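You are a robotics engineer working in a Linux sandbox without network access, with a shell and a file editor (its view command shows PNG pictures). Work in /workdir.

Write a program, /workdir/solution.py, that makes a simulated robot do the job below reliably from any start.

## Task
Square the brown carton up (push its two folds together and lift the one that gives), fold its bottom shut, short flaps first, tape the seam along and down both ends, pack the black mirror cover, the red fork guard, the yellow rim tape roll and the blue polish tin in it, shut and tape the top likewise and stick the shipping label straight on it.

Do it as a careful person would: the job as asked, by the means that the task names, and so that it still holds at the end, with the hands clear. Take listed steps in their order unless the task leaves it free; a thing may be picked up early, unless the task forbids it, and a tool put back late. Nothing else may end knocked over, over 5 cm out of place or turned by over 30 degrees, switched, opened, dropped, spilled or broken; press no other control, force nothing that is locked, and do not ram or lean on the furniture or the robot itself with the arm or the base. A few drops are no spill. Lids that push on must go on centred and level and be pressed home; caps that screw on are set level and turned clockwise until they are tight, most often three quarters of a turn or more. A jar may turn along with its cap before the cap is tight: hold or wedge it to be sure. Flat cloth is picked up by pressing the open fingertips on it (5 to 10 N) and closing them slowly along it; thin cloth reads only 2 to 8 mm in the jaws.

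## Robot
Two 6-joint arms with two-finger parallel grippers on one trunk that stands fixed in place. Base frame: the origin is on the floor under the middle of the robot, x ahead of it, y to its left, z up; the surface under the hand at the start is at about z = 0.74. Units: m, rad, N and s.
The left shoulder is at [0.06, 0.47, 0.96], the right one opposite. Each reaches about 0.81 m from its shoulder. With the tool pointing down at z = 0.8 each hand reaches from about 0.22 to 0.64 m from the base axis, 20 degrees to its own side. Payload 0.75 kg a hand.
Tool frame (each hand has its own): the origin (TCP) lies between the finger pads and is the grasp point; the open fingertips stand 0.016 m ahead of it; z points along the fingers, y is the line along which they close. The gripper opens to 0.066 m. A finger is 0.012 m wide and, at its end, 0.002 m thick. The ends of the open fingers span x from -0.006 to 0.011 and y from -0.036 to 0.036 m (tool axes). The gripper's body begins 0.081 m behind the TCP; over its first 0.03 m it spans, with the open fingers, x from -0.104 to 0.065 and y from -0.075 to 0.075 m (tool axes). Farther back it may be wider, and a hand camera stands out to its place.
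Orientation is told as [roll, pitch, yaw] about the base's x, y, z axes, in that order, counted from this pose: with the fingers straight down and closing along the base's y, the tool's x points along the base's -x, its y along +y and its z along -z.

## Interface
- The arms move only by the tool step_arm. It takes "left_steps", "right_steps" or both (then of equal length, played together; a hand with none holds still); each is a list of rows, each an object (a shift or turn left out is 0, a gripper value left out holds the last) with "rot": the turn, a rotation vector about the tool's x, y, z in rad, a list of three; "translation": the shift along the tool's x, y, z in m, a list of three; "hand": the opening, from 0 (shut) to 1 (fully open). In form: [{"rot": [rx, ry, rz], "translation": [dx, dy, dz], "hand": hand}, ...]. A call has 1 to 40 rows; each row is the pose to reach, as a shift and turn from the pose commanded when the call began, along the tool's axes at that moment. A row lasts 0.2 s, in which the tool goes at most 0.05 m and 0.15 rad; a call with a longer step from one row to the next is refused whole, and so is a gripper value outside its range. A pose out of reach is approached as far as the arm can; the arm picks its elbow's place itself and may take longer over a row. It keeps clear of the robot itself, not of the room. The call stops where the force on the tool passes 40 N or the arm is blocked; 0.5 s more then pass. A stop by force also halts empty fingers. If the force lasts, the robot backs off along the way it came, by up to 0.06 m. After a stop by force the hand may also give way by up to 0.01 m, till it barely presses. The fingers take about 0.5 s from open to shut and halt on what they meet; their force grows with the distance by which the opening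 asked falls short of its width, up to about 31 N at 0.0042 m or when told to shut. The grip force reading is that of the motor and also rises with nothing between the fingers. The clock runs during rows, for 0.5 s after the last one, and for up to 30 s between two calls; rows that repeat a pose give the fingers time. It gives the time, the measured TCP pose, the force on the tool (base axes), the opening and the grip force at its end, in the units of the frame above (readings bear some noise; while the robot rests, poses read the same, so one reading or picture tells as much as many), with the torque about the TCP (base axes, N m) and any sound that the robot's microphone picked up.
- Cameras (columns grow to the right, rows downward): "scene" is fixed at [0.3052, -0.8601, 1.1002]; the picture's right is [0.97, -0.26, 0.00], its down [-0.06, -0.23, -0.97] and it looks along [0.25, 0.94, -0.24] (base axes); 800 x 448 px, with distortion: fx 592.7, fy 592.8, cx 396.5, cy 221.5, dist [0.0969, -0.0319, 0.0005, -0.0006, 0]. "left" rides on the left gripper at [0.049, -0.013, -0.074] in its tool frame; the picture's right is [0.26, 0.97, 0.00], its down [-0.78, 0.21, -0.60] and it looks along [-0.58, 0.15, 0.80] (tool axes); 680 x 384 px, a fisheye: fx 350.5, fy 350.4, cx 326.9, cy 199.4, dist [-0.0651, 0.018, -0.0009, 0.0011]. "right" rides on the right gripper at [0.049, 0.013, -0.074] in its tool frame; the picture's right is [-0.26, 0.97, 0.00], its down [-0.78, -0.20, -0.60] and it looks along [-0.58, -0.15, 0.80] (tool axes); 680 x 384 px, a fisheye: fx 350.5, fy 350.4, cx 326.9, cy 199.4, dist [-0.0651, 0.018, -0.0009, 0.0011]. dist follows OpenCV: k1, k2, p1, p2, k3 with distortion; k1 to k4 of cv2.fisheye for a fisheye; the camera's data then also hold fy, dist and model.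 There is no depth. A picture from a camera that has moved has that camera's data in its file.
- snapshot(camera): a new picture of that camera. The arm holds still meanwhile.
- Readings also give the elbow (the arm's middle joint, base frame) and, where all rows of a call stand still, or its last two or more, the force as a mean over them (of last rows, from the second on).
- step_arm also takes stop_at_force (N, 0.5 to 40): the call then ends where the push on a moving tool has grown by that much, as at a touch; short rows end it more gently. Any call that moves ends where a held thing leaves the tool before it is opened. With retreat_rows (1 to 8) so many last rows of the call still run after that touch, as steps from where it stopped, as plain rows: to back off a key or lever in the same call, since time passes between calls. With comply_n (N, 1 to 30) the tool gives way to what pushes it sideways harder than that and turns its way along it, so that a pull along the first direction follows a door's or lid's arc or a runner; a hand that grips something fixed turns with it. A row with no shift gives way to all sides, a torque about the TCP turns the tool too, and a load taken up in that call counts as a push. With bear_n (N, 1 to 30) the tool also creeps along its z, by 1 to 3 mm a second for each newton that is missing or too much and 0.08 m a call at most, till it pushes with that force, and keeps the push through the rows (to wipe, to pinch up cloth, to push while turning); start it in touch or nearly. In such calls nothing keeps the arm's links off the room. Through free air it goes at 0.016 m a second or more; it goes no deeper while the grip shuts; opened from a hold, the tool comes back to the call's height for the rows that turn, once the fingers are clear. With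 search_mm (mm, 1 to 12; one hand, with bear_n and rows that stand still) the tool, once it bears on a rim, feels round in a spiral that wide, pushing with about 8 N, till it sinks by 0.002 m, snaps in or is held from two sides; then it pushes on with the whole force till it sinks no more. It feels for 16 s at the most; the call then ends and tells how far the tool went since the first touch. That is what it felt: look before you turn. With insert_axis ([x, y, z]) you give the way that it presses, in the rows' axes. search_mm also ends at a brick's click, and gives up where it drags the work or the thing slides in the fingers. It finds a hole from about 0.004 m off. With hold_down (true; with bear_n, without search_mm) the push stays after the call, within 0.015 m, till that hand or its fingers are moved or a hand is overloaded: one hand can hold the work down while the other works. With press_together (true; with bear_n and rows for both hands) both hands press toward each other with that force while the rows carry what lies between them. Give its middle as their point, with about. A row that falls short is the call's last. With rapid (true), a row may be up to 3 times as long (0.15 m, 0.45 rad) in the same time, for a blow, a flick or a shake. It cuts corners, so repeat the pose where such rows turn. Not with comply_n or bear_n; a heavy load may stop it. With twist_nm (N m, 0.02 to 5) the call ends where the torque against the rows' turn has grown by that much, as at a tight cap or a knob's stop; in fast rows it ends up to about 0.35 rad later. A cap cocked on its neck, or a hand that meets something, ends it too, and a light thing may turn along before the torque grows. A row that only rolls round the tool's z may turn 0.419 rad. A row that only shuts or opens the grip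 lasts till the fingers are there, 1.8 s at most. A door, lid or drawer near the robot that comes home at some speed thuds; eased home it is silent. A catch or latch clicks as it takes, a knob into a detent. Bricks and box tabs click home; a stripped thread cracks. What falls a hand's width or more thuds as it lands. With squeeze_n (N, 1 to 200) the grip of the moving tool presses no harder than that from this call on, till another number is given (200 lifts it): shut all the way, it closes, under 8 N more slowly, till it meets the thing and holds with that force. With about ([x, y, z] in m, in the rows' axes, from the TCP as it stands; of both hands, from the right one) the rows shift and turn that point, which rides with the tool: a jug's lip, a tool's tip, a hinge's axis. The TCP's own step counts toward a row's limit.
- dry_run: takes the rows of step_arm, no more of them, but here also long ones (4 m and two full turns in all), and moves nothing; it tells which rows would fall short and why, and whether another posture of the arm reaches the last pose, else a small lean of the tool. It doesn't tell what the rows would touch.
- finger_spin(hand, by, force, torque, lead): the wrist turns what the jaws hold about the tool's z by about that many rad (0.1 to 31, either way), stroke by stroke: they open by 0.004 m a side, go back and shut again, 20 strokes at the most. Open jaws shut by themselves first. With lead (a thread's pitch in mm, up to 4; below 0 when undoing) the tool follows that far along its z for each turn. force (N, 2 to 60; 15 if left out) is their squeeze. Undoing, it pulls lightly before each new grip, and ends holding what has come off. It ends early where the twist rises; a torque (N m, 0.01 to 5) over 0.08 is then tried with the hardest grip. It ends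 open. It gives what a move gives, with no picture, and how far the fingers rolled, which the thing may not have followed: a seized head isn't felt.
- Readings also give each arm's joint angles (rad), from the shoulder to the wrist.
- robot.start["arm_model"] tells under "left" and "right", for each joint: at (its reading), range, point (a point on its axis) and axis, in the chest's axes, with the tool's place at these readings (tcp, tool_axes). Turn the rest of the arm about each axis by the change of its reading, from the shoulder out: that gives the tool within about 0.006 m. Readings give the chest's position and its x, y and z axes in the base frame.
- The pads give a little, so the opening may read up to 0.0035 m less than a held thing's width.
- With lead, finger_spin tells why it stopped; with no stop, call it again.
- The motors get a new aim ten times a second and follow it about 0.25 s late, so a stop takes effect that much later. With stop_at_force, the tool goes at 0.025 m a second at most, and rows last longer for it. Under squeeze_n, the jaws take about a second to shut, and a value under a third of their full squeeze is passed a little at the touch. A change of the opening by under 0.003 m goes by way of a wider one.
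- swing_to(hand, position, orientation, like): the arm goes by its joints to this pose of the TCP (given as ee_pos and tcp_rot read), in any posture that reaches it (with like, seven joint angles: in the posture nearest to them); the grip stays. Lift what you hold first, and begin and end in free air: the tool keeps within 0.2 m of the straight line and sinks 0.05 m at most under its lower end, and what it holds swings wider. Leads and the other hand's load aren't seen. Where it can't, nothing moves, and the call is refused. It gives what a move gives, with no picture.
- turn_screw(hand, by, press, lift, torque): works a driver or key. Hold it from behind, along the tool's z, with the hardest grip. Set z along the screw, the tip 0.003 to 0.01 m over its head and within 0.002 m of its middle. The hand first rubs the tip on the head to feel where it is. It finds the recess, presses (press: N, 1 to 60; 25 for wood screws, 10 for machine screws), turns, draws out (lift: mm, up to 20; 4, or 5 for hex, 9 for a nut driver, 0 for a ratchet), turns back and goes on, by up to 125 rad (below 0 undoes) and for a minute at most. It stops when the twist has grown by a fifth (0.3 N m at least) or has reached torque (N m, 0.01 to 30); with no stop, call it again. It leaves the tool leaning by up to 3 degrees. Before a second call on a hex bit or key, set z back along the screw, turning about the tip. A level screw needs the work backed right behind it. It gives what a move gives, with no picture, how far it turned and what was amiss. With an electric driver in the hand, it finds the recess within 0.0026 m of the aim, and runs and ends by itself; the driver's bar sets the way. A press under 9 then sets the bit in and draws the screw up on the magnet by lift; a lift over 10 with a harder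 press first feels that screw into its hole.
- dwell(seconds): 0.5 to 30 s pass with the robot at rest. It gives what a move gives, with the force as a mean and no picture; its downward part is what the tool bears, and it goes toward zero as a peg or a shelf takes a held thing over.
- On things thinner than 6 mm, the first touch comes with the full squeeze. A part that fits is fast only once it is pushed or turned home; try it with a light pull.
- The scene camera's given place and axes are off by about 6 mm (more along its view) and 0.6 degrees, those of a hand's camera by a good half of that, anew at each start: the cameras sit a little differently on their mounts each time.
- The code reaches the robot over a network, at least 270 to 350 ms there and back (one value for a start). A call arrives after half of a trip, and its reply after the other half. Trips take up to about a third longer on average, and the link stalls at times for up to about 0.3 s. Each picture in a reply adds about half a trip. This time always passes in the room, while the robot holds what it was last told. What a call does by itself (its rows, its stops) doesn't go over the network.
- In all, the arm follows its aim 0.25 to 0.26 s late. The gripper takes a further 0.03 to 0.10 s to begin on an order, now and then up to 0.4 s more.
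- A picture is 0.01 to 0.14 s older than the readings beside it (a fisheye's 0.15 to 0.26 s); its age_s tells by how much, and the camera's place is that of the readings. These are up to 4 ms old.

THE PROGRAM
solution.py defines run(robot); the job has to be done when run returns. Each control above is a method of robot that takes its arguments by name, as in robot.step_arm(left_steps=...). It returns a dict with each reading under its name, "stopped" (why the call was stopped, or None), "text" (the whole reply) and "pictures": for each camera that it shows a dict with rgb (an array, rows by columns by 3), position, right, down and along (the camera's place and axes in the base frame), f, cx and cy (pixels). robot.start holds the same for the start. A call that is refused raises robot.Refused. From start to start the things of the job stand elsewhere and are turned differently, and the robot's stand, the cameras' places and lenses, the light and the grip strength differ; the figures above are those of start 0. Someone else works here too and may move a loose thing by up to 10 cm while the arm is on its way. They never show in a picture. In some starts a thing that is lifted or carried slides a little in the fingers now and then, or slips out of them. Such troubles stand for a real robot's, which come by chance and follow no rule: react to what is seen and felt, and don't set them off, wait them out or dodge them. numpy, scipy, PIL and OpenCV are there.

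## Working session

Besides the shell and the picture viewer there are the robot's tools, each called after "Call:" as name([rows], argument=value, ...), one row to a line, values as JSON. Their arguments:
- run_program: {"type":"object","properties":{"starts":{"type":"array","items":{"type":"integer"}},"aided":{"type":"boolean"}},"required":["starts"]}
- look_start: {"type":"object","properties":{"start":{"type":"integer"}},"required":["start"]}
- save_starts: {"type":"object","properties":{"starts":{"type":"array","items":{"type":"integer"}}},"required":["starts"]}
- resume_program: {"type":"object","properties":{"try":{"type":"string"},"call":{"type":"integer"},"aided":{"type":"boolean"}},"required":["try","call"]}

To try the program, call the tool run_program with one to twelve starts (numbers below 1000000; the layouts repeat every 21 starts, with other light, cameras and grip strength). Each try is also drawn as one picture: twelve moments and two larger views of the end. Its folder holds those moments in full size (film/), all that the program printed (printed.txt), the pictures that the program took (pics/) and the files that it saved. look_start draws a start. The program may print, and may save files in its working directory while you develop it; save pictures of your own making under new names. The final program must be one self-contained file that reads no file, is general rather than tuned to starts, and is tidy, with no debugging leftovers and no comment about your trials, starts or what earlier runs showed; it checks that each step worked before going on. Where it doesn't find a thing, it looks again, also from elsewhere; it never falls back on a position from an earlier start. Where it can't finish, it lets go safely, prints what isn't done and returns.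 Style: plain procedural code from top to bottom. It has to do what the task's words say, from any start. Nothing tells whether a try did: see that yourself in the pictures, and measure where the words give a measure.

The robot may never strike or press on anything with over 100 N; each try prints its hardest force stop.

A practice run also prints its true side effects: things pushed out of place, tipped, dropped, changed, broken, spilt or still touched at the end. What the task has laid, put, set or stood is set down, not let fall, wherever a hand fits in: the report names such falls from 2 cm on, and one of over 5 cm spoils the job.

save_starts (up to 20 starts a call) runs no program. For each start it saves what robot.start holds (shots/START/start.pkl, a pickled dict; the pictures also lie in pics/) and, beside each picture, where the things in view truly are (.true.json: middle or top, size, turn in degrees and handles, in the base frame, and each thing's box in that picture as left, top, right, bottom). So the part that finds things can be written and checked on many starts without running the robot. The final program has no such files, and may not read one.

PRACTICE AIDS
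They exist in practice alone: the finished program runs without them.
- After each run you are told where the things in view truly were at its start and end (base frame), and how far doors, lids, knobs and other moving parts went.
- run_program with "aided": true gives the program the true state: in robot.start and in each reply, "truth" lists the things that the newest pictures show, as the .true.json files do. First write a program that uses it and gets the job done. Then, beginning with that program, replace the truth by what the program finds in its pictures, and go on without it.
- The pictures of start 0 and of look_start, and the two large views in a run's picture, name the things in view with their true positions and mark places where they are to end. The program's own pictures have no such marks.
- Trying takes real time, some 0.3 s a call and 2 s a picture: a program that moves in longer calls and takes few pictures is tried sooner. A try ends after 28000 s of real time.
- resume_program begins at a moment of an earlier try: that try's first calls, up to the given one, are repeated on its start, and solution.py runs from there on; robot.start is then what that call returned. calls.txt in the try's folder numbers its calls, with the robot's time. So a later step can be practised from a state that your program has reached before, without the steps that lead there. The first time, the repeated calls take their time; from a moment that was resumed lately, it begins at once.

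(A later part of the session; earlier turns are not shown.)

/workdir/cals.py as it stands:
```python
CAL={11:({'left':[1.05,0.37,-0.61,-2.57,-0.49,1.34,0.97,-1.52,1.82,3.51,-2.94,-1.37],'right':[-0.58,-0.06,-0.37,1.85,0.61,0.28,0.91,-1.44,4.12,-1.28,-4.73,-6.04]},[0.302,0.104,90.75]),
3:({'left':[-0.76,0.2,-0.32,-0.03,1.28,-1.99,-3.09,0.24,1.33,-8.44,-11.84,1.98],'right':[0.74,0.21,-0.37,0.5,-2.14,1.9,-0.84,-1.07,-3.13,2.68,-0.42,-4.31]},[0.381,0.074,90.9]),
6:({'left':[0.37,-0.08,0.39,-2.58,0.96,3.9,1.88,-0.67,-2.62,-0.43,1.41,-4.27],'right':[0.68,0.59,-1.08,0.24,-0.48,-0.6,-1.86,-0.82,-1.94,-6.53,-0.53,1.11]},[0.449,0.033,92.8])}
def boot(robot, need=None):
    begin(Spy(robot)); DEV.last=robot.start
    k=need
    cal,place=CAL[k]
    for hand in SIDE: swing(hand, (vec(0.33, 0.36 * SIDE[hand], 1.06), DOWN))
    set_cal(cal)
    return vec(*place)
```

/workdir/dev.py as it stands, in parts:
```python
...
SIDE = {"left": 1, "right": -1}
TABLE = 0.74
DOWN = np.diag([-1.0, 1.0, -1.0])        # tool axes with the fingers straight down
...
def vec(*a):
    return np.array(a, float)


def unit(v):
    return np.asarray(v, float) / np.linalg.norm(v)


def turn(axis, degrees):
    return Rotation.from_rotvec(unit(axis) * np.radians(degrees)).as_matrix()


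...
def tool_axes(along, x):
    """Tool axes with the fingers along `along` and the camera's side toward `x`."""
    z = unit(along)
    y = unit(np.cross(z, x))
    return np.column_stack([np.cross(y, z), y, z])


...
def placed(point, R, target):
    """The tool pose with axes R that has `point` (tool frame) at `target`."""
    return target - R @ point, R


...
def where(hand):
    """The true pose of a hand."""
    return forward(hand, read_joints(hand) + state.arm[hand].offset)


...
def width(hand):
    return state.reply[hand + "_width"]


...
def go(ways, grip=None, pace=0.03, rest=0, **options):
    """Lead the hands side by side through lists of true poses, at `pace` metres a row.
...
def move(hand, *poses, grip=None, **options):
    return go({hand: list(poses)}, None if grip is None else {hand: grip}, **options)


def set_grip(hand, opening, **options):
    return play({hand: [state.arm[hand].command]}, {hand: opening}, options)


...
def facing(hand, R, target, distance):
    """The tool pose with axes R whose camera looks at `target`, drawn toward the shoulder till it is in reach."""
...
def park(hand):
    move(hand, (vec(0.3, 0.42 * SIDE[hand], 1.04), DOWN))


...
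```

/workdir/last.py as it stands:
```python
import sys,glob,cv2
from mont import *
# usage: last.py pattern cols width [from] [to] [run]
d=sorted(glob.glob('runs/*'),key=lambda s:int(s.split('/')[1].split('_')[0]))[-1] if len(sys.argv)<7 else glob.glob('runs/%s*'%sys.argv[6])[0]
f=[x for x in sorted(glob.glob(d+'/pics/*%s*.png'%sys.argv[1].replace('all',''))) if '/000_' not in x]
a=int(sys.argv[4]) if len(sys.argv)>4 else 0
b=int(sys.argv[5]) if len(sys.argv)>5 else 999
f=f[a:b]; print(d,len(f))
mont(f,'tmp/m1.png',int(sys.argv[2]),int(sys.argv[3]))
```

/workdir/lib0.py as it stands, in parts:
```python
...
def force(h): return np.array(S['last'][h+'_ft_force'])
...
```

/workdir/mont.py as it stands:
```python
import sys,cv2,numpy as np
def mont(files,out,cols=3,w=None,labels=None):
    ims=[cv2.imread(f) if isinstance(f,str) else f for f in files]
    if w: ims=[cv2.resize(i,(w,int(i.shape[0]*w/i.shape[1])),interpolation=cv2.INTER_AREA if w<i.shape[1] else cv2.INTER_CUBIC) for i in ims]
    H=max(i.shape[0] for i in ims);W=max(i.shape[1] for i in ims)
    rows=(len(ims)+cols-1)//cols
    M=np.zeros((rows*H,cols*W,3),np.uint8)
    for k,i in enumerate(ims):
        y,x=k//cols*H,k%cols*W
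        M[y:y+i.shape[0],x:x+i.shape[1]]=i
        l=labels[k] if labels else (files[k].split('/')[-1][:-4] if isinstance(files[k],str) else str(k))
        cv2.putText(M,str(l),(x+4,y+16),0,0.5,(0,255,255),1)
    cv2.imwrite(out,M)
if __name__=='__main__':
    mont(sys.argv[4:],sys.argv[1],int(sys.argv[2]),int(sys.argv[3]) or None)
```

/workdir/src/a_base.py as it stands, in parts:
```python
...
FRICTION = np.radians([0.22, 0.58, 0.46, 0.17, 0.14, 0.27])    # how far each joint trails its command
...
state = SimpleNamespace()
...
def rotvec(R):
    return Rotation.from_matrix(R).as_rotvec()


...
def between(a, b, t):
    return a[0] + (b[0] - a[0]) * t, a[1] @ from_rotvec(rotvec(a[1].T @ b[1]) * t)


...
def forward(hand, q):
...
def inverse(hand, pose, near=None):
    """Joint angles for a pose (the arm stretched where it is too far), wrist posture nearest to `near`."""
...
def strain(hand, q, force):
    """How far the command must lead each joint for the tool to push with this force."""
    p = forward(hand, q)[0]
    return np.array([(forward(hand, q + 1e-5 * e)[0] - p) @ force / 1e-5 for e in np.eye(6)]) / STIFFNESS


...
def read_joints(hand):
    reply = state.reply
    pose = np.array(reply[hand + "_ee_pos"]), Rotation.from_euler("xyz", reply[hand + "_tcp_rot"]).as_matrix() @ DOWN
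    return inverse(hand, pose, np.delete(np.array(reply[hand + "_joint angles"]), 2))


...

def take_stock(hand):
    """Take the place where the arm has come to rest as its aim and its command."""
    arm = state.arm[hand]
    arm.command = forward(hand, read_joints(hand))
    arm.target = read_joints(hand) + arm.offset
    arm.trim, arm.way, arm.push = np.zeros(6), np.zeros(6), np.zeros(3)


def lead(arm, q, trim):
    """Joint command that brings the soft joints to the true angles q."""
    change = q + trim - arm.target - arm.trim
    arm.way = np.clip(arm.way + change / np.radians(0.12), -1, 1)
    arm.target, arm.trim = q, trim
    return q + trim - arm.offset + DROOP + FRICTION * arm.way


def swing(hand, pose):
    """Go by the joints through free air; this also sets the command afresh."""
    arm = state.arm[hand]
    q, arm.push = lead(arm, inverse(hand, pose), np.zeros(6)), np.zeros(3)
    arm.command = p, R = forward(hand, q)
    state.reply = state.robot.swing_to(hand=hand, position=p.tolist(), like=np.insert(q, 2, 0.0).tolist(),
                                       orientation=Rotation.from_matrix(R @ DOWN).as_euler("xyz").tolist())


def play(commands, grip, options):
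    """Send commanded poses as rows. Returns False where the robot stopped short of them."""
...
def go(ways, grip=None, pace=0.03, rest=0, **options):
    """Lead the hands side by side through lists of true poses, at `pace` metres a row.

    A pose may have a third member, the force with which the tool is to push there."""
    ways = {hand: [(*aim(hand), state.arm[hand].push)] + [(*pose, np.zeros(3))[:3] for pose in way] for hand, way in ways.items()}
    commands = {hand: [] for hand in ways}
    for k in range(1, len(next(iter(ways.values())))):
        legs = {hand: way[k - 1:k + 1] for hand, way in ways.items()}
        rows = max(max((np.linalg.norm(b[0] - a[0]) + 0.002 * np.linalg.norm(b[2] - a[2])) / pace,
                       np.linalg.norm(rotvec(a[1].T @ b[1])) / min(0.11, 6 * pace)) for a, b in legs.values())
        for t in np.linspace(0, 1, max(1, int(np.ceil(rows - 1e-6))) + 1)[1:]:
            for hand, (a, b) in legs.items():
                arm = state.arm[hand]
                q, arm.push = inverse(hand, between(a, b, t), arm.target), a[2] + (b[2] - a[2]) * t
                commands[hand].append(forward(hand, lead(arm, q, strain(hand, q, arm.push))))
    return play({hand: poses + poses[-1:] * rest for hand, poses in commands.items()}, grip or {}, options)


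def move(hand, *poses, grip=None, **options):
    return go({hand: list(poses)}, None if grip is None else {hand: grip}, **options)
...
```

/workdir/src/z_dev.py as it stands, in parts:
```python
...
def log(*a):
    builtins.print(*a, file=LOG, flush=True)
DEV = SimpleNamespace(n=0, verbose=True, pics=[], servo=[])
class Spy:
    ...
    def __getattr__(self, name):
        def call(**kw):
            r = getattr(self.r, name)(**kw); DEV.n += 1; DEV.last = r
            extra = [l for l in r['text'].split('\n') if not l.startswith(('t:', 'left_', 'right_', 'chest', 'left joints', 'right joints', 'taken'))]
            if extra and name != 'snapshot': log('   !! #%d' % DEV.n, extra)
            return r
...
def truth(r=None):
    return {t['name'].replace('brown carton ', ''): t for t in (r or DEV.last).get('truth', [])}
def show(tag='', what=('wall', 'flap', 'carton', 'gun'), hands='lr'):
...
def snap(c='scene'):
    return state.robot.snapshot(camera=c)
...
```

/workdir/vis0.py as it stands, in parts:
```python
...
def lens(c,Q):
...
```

```bash
cd /workdir && python3 - <<'E'
s=open('src/a_base.py').read()
import re
s=re.sub(r"FRICTION = .*\nDROOP = .*\n\nSTIFFNESS = .*\n","""FRICTION = np.radians([0.25, 0.48, 0.47, 0.12, 0.11, 0.28])     # how far each joint trails its command
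STIFFNESS = np.array([66.0, 220.0, 195.0, 45.0, 80.0, 8.0])     # N m per rad
SAG = np.array([0.0, 6.8, 6.0, 2.0, 2.0, 0.0])                  # N at the tool that each joint's servo does not carry
""",s)
s=s.replace('''    """How far the command must lead each joint for the tool to push with this force."""
    p = forward(hand, q)[0]
    return np.array([(forward(hand, q + 1e-5 * e)[0] - p) @ force / 1e-5 for e in np.eye(6)]) / STIFFNESS
''','''    """How far the command must lead each joint to carry the arm and to push with this force."""
    p = forward(hand, q)[0]
    levers = np.array([forward(hand, q + 1e-5 * e)[0] - p for e in np.eye(6)]) / 1e-5
    return (levers @ force + levers[:, 2] * SAG) / STIFFNESS
''')
a=s.index('def take_stock'); b=s.index('def swing')
s=s[:a]+'''def take_stock(hand):
    """Take the place where the arm has come to rest as its aim and its command."""
    arm = state.arm[hand]
    arm.command = forward(hand, read_joints(hand))
    arm.target = read_joints(hand) + arm.offset
    arm.strain, arm.way, arm.push = np.zeros(6), np.zeros(6), np.zeros(3)


def lead(hand, pose, push, near=None):
    """The command that brings the soft joints to a true pose, pushing with a force there."""
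    arm = state.arm[hand]
    q = inverse(hand, pose, near)
    bend = strain(hand, q, push)
    arm.way = np.clip(arm.way + (q + bend - arm.target - arm.strain) / np.radians(0.12), -1, 1)
    arm.target, arm.strain, arm.push = q, bend, push
    return q + bend - arm.offset + FRICTION * arm.way


'''+s[b:]
s=s.replace("    q, arm.push = lead(arm, inverse(hand, pose), np.zeros(6)), np.zeros(3)\n    arm.command = p, R = forward(hand, q)","    q = lead(hand, pose, np.zeros(3))\n    state.arm[hand].command = p, R = forward(hand, q)")
s=s.replace('''    """Go by the joints through free air; this also sets the command afresh."""
    arm = state.arm[hand]
''','''    """Go by the joints through free air; this also sets the command afresh."""
''')
a=s.index('        for t in np.linspace(0, 1, max(1, int'); b=s.index("    return play({hand: poses + poses")
s=s[:a]+'''        for t in np.linspace(0, 1, max(1, int(np.ceil(rows - 1e-6))) + 1)[1:]:
            steps = {hand: (commands[hand][-1] if commands[hand] else state.arm[hand].command,
                            forward(hand, lead(hand, between(a, b, t), a[2] + (b[2] - a[2]) * t, state.arm[hand].target)))
                     for hand, (a, b) in legs.items()}
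            parts = 1 + int(max(max(np.linalg.norm(b[0] - a[0]) / 0.048, np.linalg.norm(rotvec(a[1].T @ b[1])) / 0.145)
                                for a, b in steps.values()))
            for hand, (a, b) in steps.items():
                commands[hand] += [between(a, b, (i + 1) / parts) for i in range(parts)]
'''+s[b:]
open('src/a_base.py','w').write(s)
s=open('src/z_dev.py').read()
s=s.replace("'right joints', 'taken'))","'right joints', 'taken', 'stops so far'))")
open('src/z_dev.py','w').write(s)
E
ls runs/007_start6/pics runs/007_start4/pics; python3 last.py right 3 680 0 9 007_start4
```

```text
runs/007_start4/pics:
000_left.json
000_left.png
000_right.json
000_right.png
000_scene.json
000_scene.png
003_right.json
003_right.png
006_right.json
006_right.png
008_right.json
008_right.png
011_right.json
011_right.png
013_right.json
013_right.png
015_right.json
015_right.png
018_right.json
018_right.png
021_right.json
021_right.png
023_right.json
023_right.png
026_right.json
026_right.png
028_right.json
028_right.png
031_right.json
031_right.png
033_right.json
033_right.png
036_right.json
036_right.png
040_left.json
040_left.png
043_left.json
043_left.png
045_left.json
045_left.png
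048_left.json
048_left.png
050_left.json
050_left.png
053_left.json
053_left.png
055_left.json
055_left.png
058_left.json
058_left.png
061_left.json
061_left.png
063_left.json
063_left.png
066_left.json
066_left.png
068_left.json
068_left.png
071_left.json
071_left.png
073_left.json
073_left.png

runs/007_start6/pics:
000_left.json
000_left.png
000_right.json
000_right.png
000_scene.json
000_scene.png
003_right.json
003_right.png
006_right.json
006_right.png
008_right.json
008_right.png
011_right.json
011_right.png
013_right.json
013_right.png
016_right.json
016_right.png
019_right.json
019_right.png
021_right.json
021_right.png
024_right.json
024_right.png
026_right.json
026_right.png
029_right.json
029_right.png
031_right.json
031_right.png
034_right.json
034_right.png
037_right.json
037_right.png
041_left.json
041_left.png
044_left.json
044_left.png
046_left.json
046_left.png
049_left.json
049_left.png
051_left.json
051_left.png
054_left.json
054_left.png
056_left.json
056_left.png
059_left.json
059_left.png
062_left.json
062_left.png
064_left.json
064_left.png
067_left.json
067_left.png
069_left.json
069_left.png
072_left.json
072_left.png
074_left.json
074_left.png
runs/007_start4 9
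```

View /workdir/tmp/m1.png

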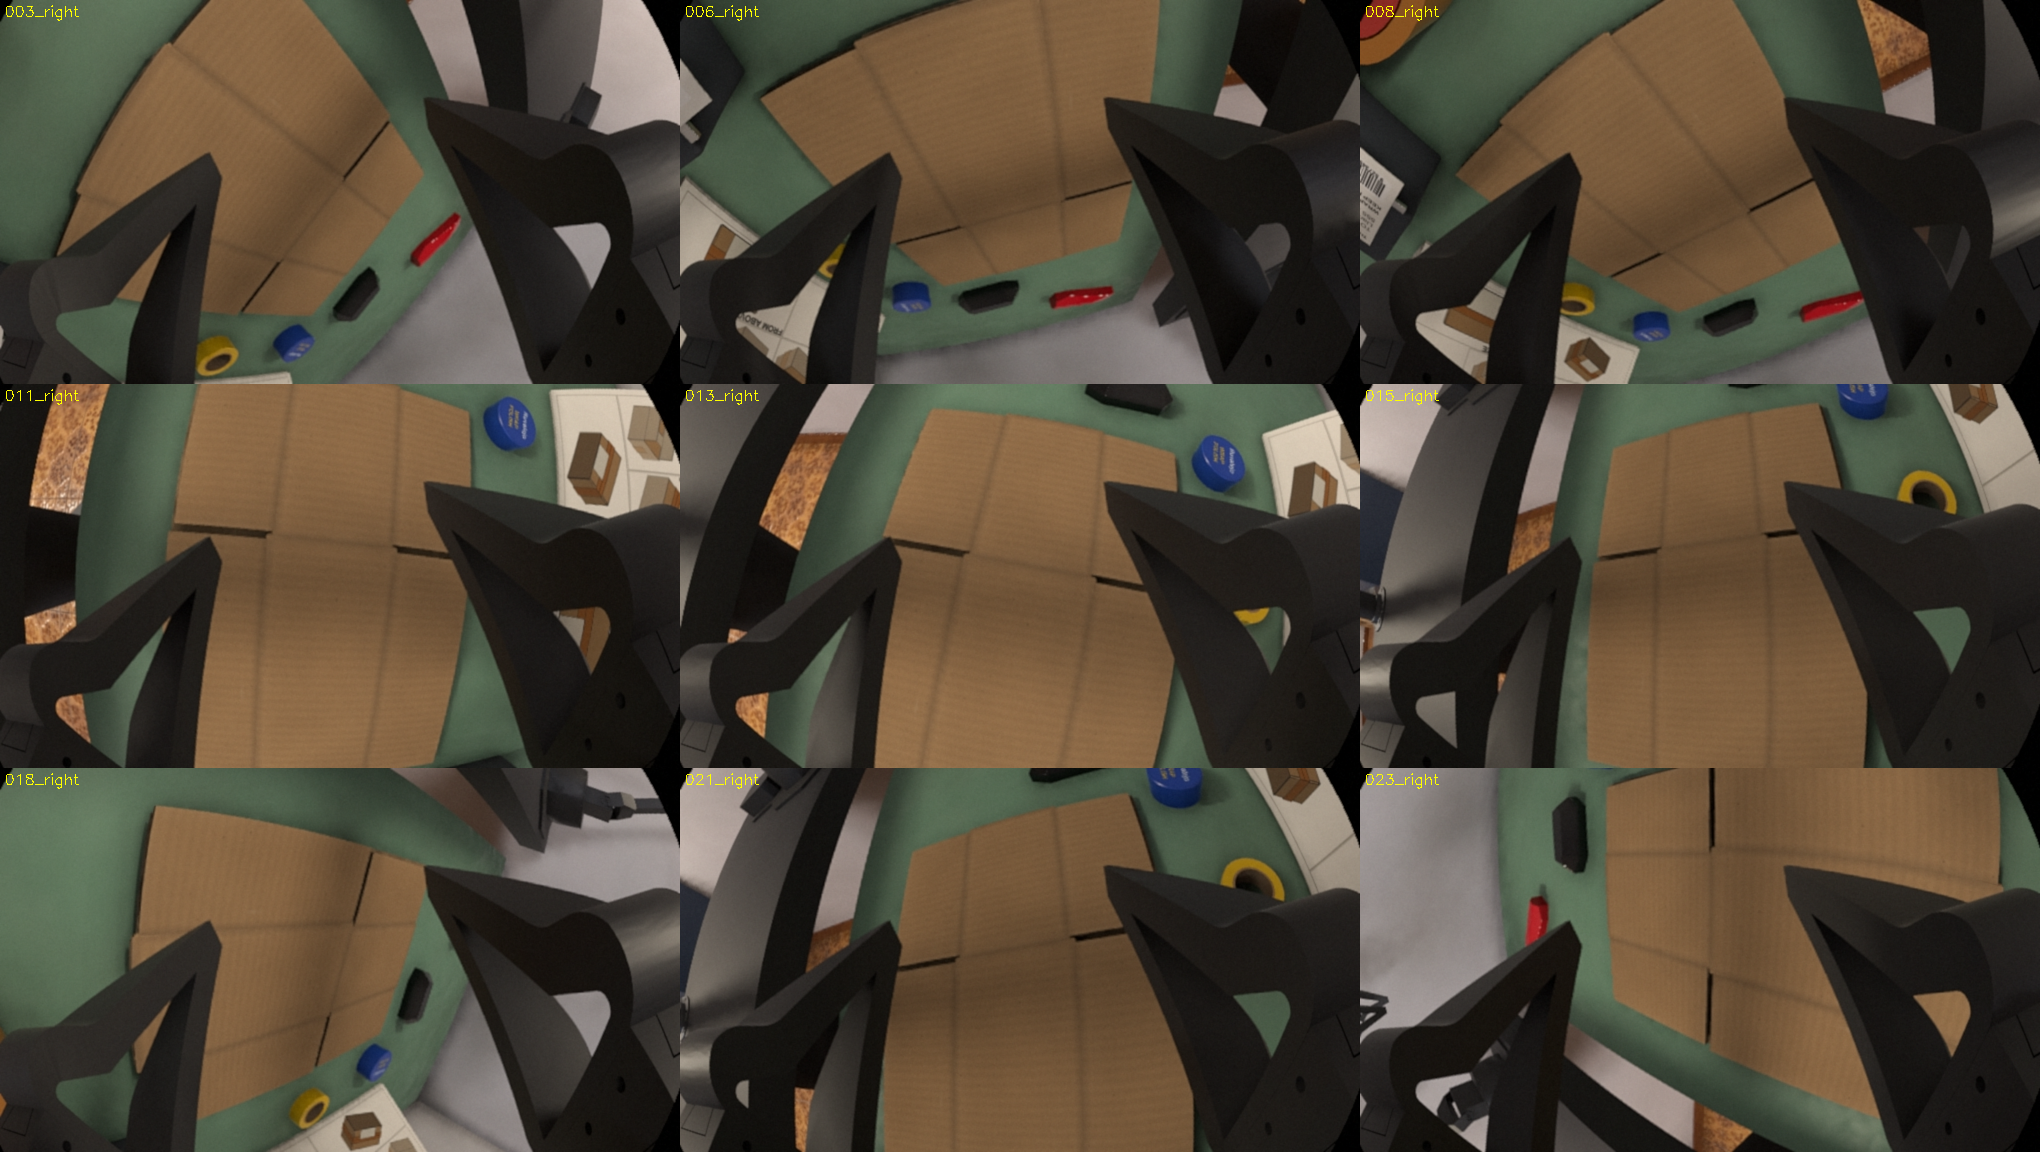

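```bash
cd /workdir && cat >> src/z_dev.py <<'E'
_look=look
def look(hand):
    v=_look(hand); DEV.pics.append(dict(n=DEV.n,hand=hand,pose=v.pose,joints=v.joints,lens={k:x for k,x in v.lens.items()},truth=DEV.last.get('truth',[]),white=state.white[hand],hands={h:where(h) for h in SIDE},widths={h:width(h) for h in SIDE}))
    pickle.dump(DEV.pics[-1],open('view%03d.pkl'%DEV.n,'wb'))
    return v
def load_view(f):
    d=pickle.load(open(f,'rb')); v=SimpleNamespace(**d)
    v.rgb = cv2.GaussianBlur(v.lens["rgb"].astype(np.float32), (0, 0), 0.8)
    logs = np.log(cv2.GaussianBlur(v.rgb, (0, 0), 0.9) + 4)
    v.tone = (np.dstack([logs[..., 0] - logs[..., 1], logs[..., 2] - logs[..., 1], logs[..., 1]])-v.white).astype(np.float32)
    v.T={t['name'].replace('brown carton ', ''): t for t in v.truth}
    return v
def cs(d): return np.cos(np.radians(d)),np.sin(np.radians(d))
E
cat >> cals.py <<'E'
def which(robot):
    t=truth(robot.start)['brown carton']; c=np.array(t['centre'])+0.075*turn(Z,t['yaw'])@X
    return min(CAL,key=lambda k:np.linalg.norm(np.array(CAL[k][1][:2])-c[:2]))
E
cat > exp.py <<'E'
def square(place):
    c=vec(place[0],place[1],TABLE); u=turn(Z,place[2])@X; n=turn(Z,-90)@u
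    A=c+0.179*u; C=c-0.179*u
    def L(p,el=72,F=0*Z): return (*placed(vec(-0.001,0,0.016),tool_axes(-u*cs(el)[0]-Z*cs(el)[1],u),p),F)
    def R(p,el=76,F=0*Z): return (*placed(vec(0.004,-0.033,0.016),tool_axes(u*cs(el)[0]-Z*cs(el)[1],-n),p),F)
    go({'left':[L(A+0.01*u+0.12*Z)],'right':[R(C-0.01*u+0.12*Z)]},{'left':0.75,'right':1})
    go({'left':[L(A+0.01*u+0.02*Z)],'right':[R(C-0.01*u+0.02*Z)]},rest=1); show('hover')
    go({'left':[L(A+0.01*u,F=-2*Z)],'right':[R(C-0.01*u+0.001*Z)]},pace=0.008); show('down')
    go({'left':[L(A,F=-8*u-2*Z)],'right':[R(C+0.001*Z,F=8*u)]},pace=0.008); snap(); show('squeeze')
    def st(t,load=1):
        B=C+u*(0.15*max(cs(t)[0],0)+0.01*cs(t)[1])
        a=B+0.21*u+Z*np.interp(t,[70,105],[0,0.035]); k=B+0.15*(-cs(t)[0]*u+cs(t)[1]*Z)
        F=unit(k-a)*min(14,4/cs(t)[1])*load
        return L(a,np.interp(t,[20,70,105],[72,48,25]),F-Z*np.interp(t,[60,80],[3,0])),R(k-0.013*Z*min(1,t/15),76,-F)
    def both(*ts,load=1):
        P=[st(t,load) for t in ts]
        go({'left':[p[0] for p in P],'right':[p[1] for p in P]},pace=0.012,rest=1); snap(); show('arc'+str(ts[-1]))
    both(5,10,15)
    both(20,30)
    both(40,50,60)
    both(70,80)
    both(90,100)
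    both(105)
    both(95,85,75,load=0)
    state.robot.dwell(seconds=20); snap(); show('dwell')
def gun(robot):
    park('left')
    move('right',(vec(0.36,-0.28,1.02),DOWN),rest=1); look('right')
    t=truth()['red tape gun']; log(t)
    g=vec(*t['centre']); a=turn(Z,t['yaw'])@X; b=np.cross(Z,a)
    for tgt,R,d in ((g+0.05*a,turn(Y,0)@turn(Y,-36)@DOWN,0.25),(g-0.06*a,turn(Z,90)@turn(Y,36)@DOWN,0.25),(g+0.1*a,turn(Z,-90)@turn(Y,36)@DOWN,0.2),(g+0.1*a,turn(Z,-90)@turn(Y,-20)@DOWN,0.2),(g+0.1*a,turn(Z,90)@turn(Y,-20)@DOWN,0.2),(g-0.06*a,turn(Z,90)@turn(Y,-15)@DOWN,0.25),(g+0.1*a,turn(Y,20)@DOWN,0.22)):
        p,R=facing('right',R,tgt,d); p[2]=max(p[2],0.86)
        move('right',(p,R),rest=2); look('right')
    R=tool_axes(-Z,-a); p=g-0.055*a; p[2]=0.765
    move('right',(p+0.1*Z,R),grip=1); move('right',(p,R),pace=0.015); look('right'); show('down',('gun',),'r')
    set_grip('right',0); look('right'); show('grip',('gun',),'r')
    move('right',(p+0.03*Z,R),pace=0.01,rest=3); look('right'); snap(); show('lift',('gun',),'r')
    move('right',(p+0.15*Z,R),pace=0.01,rest=3); look('right'); snap(); show('lift',('gun',),'r'); log(state.reply['text'])
def run(robot):
    k=which(robot); place=boot(robot,k)
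    if k==6: square(place)
    else: gun(robot)
E
./mk
```

```text
(no output)
```

Call:
run_program(starts=[6,3], aided=true)

```text
start 6: the program ran to its end; ended at 55 s after 23 calls; force stops 2, the hardest at 40 N; side effects: carton back is still touched; carton left is still touched; carton right is still touched; picture: runs/014_start6/film.png
truly, at the start (base frame, m): brown carton middle [0.447, 0.105, 0.742], turned -88.0 degrees; black mirror cover middle [0.383, 0.372, 0.755], turned 114.0 degrees; brown carton inside top [0.402, 0.103, 0.818], turned -88.0 degrees; red fork guard middle [0.524, 0.421, 0.753], turned 157.0 degrees; yellow rim tape roll middle [0.654, 0.414, 0.75], turned 48.0 degrees; blue polish tin middle [0.567, 0.31, 0.754], turned 28.0 degrees; shipping label middle [0.673, -0.23, 0.815], turned -87.0 degrees; brown carton back bottom flap middle [0.363, -0.048, 0.751], turned to 0.0 degrees (shut 90.0, open 0.0); brown carton right bottom flap middle [0.368, -0.078, 0.744], turned to -0.0 degrees (shut 90.0, open 0.0); brown carton front bottom flap middle [0.358, 0.102, 0.742], turned to 0.0 degrees (shut 90.0, open 0.0); brown carton back wall middle [0.452, -0.045, 0.751], turned to 178.0 degrees (shut 90.0, open 0.0); brown carton left bottom flap middle [0.361, 0.132, 0.748], turned to 0.0 degrees (shut 90.0, open 0.0); brown carton right wall middle [0.453, -0.075, 0.744], turned to 2.0 degrees (shut 90.0, open 0.0); brown carton left wall middle [0.446, 0.135, 0.748], turned to 2.0 degrees (shut 90.0, open 0.0); brown carton back top flap middle [0.541, -0.042, 0.751], turned to 0.0 degrees (shut 90.0, open 0.0); brown carton right top flap middle [0.538, -0.072, 0.744], turned to -0.0 degrees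 (shut 90.0, open 0.0)
truly, at the end (base frame, m): brown carton middle [0.466, 0.031, 0.805], turned -84.0 degrees; black mirror cover middle [0.383, 0.372, 0.755], turned 114.0 degrees; brown carton inside top [0.416, 0.072, 0.866], turned -84.0 degrees; red fork guard middle [0.524, 0.421, 0.753], turned 157.0 degrees; yellow rim tape roll middle [0.654, 0.414, 0.75], turned 48.0 degrees; blue polish tin middle [0.567, 0.31, 0.754], turned 28.0 degrees; shipping label middle [0.673, -0.23, 0.815], turned -87.0 degrees; brown carton right wall middle [0.481, -0.11, 0.917], turned to 2.0 degrees (shut 90.0, open 0.0); brown carton back wall middle [0.478, -0.082, 0.904], turned to 178.0 degrees (shut 90.0, open 0.0); brown carton right bottom flap middle [0.397, -0.119, 0.917], turned to -0.1 degrees (shut 90.0, open 0.0); brown carton left wall middle [0.463, 0.058, 0.792], turned to 2.0 degrees (shut 90.0, open 0.0); brown carton back bottom flap middle [0.39, -0.092, 0.904], turned to 0.1 degrees (shut 90.0, open 0.0); brown carton right top flap middle [0.566, -0.1, 0.917], turned to -0.0 degrees (shut 90.0, open 0.0); brown carton left bottom flap middle [0.378, 0.049, 0.792], turned to 0.0 degrees (shut 90.0, open 0.0); brown carton back top flap middle [0.567, -0.072, 0.904], turned to 0.0 degrees (shut 90.0, open 0.0); brown carton left top flap middle [0.547, 0.068, 0.793], turned to -1.2 degrees (shut 90.0, open 0.0)
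truly, parts that move: brown carton back bottom flap turns from 90 (shut) to 0 (open) degrees: 0 at the start, 0 to 0.1 on the way, 0.1 at the end; brown carton right bottom flap turns from 90 (shut) to 0 (open) degrees: -0 at the start, -0.1 to -0 on the way, -0.1 at the end; brown carton front bottom flap turns from 90 (shut) to 0 (open) degrees: 0 at the start, 0 to 0 on the way, 0 at the end; brown carton back wall turns from 90 (shut) to 0 (open) degrees: 178 at the start, 177.9 to 178 on the way, 178 at the end; brown carton left bottom flap turns from 90 (shut) to 0 (open) degrees: 0 at the start, 0 to 0 on the way, 0 at the end; brown carton right wall turns from 90 (shut) to 0 (open) degrees: 2 at the start, 2 to 2.1 on the way, 2 at the end; brown carton left wall turns from 90 (shut) to 0 (open) degrees: 2 at the start, 2 to 2.1 on the way, 2 at the end; brown carton back top flap turns from 90 (shut) to 0 (open) degrees: 0 at the start, 0 to 0 on the way, 0 at the end

start 3: the program ran to its end; ended at 57 s after 30 calls; force stops 0; side effects: ct gun is still touched; picture: runs/014_start3/film.png
truly, at the start (base frame, m): brown carton middle [0.38, 0.145, 0.742], turned -90.0 degrees; black mirror cover middle [0.309, 0.455, 0.755], turned -99.0 degrees; brown carton inside top [0.335, 0.145, 0.818], turned -90.0 degrees; red fork guard middle [0.476, 0.427, 0.753], turned 81.0 degrees; yellow rim tape roll middle [0.571, 0.298, 0.75], turned 113.0 degrees; blue polish tin middle [0.444, 0.308, 0.754], turned 96.0 degrees; shipping label middle [0.535, -0.185, 0.815], turned -90.0 degrees; brown carton back bottom flap middle [0.291, -0.005, 0.751], turned to 0.0 degrees (shut 90.0, open 0.0); brown carton right bottom flap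 middle [0.295, -0.035, 0.744], turned to -0.0 degrees (shut 90.0, open 0.0); brown carton back wall middle [0.38, -0.005, 0.751], turned to 178.0 degrees (shut 90.0, open 0.0); brown carton right wall middle [0.38, -0.035, 0.744], turned to 2.0 degrees (shut 90.0, open 0.0); brown carton front bottom flap middle [0.291, 0.145, 0.742], turned to 0.0 degrees (shut 90.0, open 0.0); brown carton left bottom flap middle [0.295, 0.175, 0.748], turned to 0.0 degrees (shut 90.0, open 0.0); brown carton back top flap middle [0.469, -0.005, 0.751], turned to 0.0 degrees (shut 90.0, open 0.0); brown carton right top flap middle [0.465, -0.035, 0.744], turned to -0.0 degrees (shut 90.0, open 0.0); brown carton left wall middle [0.38, 0.175, 0.748], turned to 2.0 degrees (shut 90.0, open 0.0)
truly, at the end (base frame, m): brown carton middle [0.38, 0.145, 0.742], turned -90.0 degrees; black mirror cover middle [0.309, 0.455, 0.755], turned -99.0 degrees; brown carton inside top [0.335, 0.145, 0.818], turned -90.0 degrees; red fork guard middle [0.476, 0.427, 0.753], turned 81.0 degrees; yellow rim tape roll middle [0.571, 0.298, 0.75], turned 113.0 degrees; blue polish tin middle [0.444, 0.308, 0.754], turned 96.0 degrees; shipping label middle [0.535, -0.185, 0.815], turned -90.0 degrees; red tape gun middle [0.353, -0.262, 0.863], turned 8.0 degrees; brown carton right bottom flap middle [0.295, -0.035, 0.744], turned to -0.0 degrees (shut 90.0, open 0.0); brown carton right wall middle [0.38, -0.035, 0.744], turned to 2.0 degrees (shut 90.0, open 0.0); label feeder middle [0.561, -0.185, 0.777], turned -90.0 degrees; brown carton back bottom flap middle [0.291, -0.005, 0.751], turned to 0.0 degrees (shut 90.0, open 0.0); brown carton back wall middle [0.38, -0.005, 0.751], turned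 to 178.0 degrees (shut 90.0, open 0.0); brown carton back top flap middle [0.469, -0.005, 0.751], turned to 0.0 degrees (shut 90.0, open 0.0); red tail lens middle [0.233, -0.615, 0.752], turned -90.0 degrees; brown carton left bottom flap middle [0.295, 0.175, 0.748], turned to 0.0 degrees (shut 90.0, open 0.0)
truly, parts that move: brown carton back bottom flap turns from 90 (shut) to 0 (open) degrees: 0 at the start, 0 to 0 on the way, 0 at the end; brown carton right bottom flap turns from 90 (shut) to 0 (open) degrees: -0 at the start, -0 to -0 on the way, -0 at the end; brown carton back wall turns from 90 (shut) to 0 (open) degrees: 178 at the start, 178 to 178 on the way, 178 at the end; brown carton right wall turns from 90 (shut) to 0 (open) degrees: 2 at the start, 2 to 2 on the way, 2 at the end; brown carton front bottom flap turns from 90 (shut) to 0 (open) degrees: 0 at the start, 0 to 0 on the way, 0 at the end; brown carton left bottom flap turns from 90 (shut) to 0 (open) degrees: 0 at the start, 0 to 0 on the way, 0 at the end; brown carton back top flap turns from 90 (shut) to 0 (open) degrees: 0 at the start, 0 to 0 on the way, 0 at the end; brown carton right top flap turns from 90 (shut) to 0 (open) degrees: -0 at the start, -0 to -0 on the way, -0 at the end
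```

```bash
cd /workdir && ./lg 260 014_start6; ./lg 260 014_start3; python3 last.py scene 4 450 0 99 014_start6; cp tmp/m1.png tmp/m2.png; python3 last.py all 3 680 0 99 014_start3
```

```text
/workdir/runs/014_start6
#4 hover L e[-1  0 -1] F[1 0 2] w50 R e[-2 -1 -2] F[ 1 -1  2] w66 | carton [0.447, 0.105, 0.742] y-88 t0, RW 2
#5 down L e[-1  2  3] F[-3  5 14] w50 R e[-2 -1 -1] F[-1 -1  4] w66 | carton [0.447, 0.105, 0.742] y-88 t0, RW 2
#7 squeeze L e[1 9 3] F[-13  21  17] w49 R e[-6  8  2] F[ -5 -13   2] w66 | carton [0.447, 0.111, 0.742] y-88 t0, RW 2
#9 arc15 L e[2 6 3] F[-6 22  5] w50 R e[ -7   3 -12] F[  1 -16  -4] w66 | carton [0.447, 0.107, 0.745] y-89 t2, RW 2
#11 arc30 L e[ 5 10  4] F[-1 16 18] w50 R e[ -1  -4 -10] F[  0 -11  -3] w66 | carton [0.451, 0.1, 0.757] y-88 t8, RW 2
   !! #12 ['stopped in row 6 (left hand): the force on the tool passed its limit at 40 N (the readings are from after the stop); the commanded pose is now the measured one']
#13 arc60 L e[0 0 0] F[ 2 -1  2] w51 R e[0 0 0] F[ 0 -1  2] w66 | carton [0.461, 0.088, 0.769] y-88 t14, RW 2
   !! #14 ['stopped in row 9 (left hand): the force on the tool passed its limit at 40 N (the readings are from after the stop); the commanded pose is now the measured one']
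#15 arc80 L e[0 0 0] F[-1  1  2] w51 R e[0 0 0] F[2 1 1] w66 | carton [0.475, 0.063, 0.781] y-88 t20, RW 2
#17 arc100 L e[ 18  30 -14] F[  1  17 -11] w51 R e[ 37 -38  24] F[ -2 -22  15] w66 | carton [0.48, 0.018, 0.815] y-80 t38, FTF 2, LTF -1, RW 2
   !! #18 ['stopped in row 3 (right hand): the arm was blocked (hand on something outside); the commanded pose is now the measured one']
#19 arc105 L e[0 0 0] F[ 1  1 -2] w51 R e[0 0 0] F[ 0 -1  0] w66 | carton [0.483, 0.023, 0.816] y-79 t38, FTF 2, LTF -1, RW 2
#21 arc75 L e[7 3 6] F[ 5 -1 -4] w51 R e[ 7 -1 14] F[0 0 3] w66 | carton [0.466, 0.029, 0.806] y-84 t38, LTF -1, RW 2
#23 dwell L e[7 3 6] F[ 5 -1 -4] w51 R e[ 7 -1 14] F[0 0 3] w66 | carton [0.466, 0.031, 0.805] y-84 t37, LTF -1, RW 2
/workdir/runs/014_start3
{'name': 'red tape gun', 'centre': [0.364, -0.271, 0.769], 'size': [0.307, 0.125, 0.058], 'yaw': 10.0, 'tilt': 0, 'foot_top_z': [0.74, 0.798], 'handles': [[0.275, -0.304, 0.769]]}
#22 down R e[-1 -2 -1] F[2 0 2] w66 | gun [0.364, -0.271, 0.769] y10 t0
#24 grip R e[-2 -1 -2] F[ 0 -1  4] w22 | gun [0.364, -0.263, 0.769] y6 t0
#27 lift R e[-2 -2 -4] F[ 1  1 -6] w22 | gun [0.364, -0.26, 0.787] y9 t8
#30 lift R e[-2 -2 -5] F[ 0  1 -7] w22 | gun [0.353, -0.262, 0.863] y8 t45
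t: 55.9
left_ee_pos: [0.3012, 0.4169, 1.0386]
left_tcp_rot: [-0.007, -0.018, 0.021]
left_ft_force: [-0.6, 0.1, -0.2]
left_mean force: [0.44, -0.1, -0.23]
left_moment: [-0.01, 0.03, 0.01]
left_width: 0.0659
left_grasp_force: 0.1
left_joint angles: [0.215, -0.379, 0.0, 2.026, 0.003, 1.478, 0.234]
left_elbow: [0.0062, 0.4821, 1.2611]
right_ee_pos: [0.3032, -0.2927, 0.9102]
right_tcp_rot: [-0.035, 0.047, 0.195]
right_ft_force: [0.3, 0.7, -7.3]
right_mean force: [0.09, -0.19, -7.05]
right_moment: [-0.15, 0.14, -0.01]
right_width: 0.0216
right_grasp_force: 32.9
right_joint angles: [0.637, -0.019, 0.0, 2.121, -0.012, 1.1, 0.445]
right_elbow: [0.103, -0.4379, 1.2609]
right joints allow a turn about the tool's z of: [2.618, -3.491]
chest position: [0.0, -0.0001, 0.96]
chest axes: [[1.0, 0.0, 0.0], [0.0, 1.0, 0.0], [0.0, 0.0, 1.0]]
runs/014_start6 9
runs/014_start3 14
```

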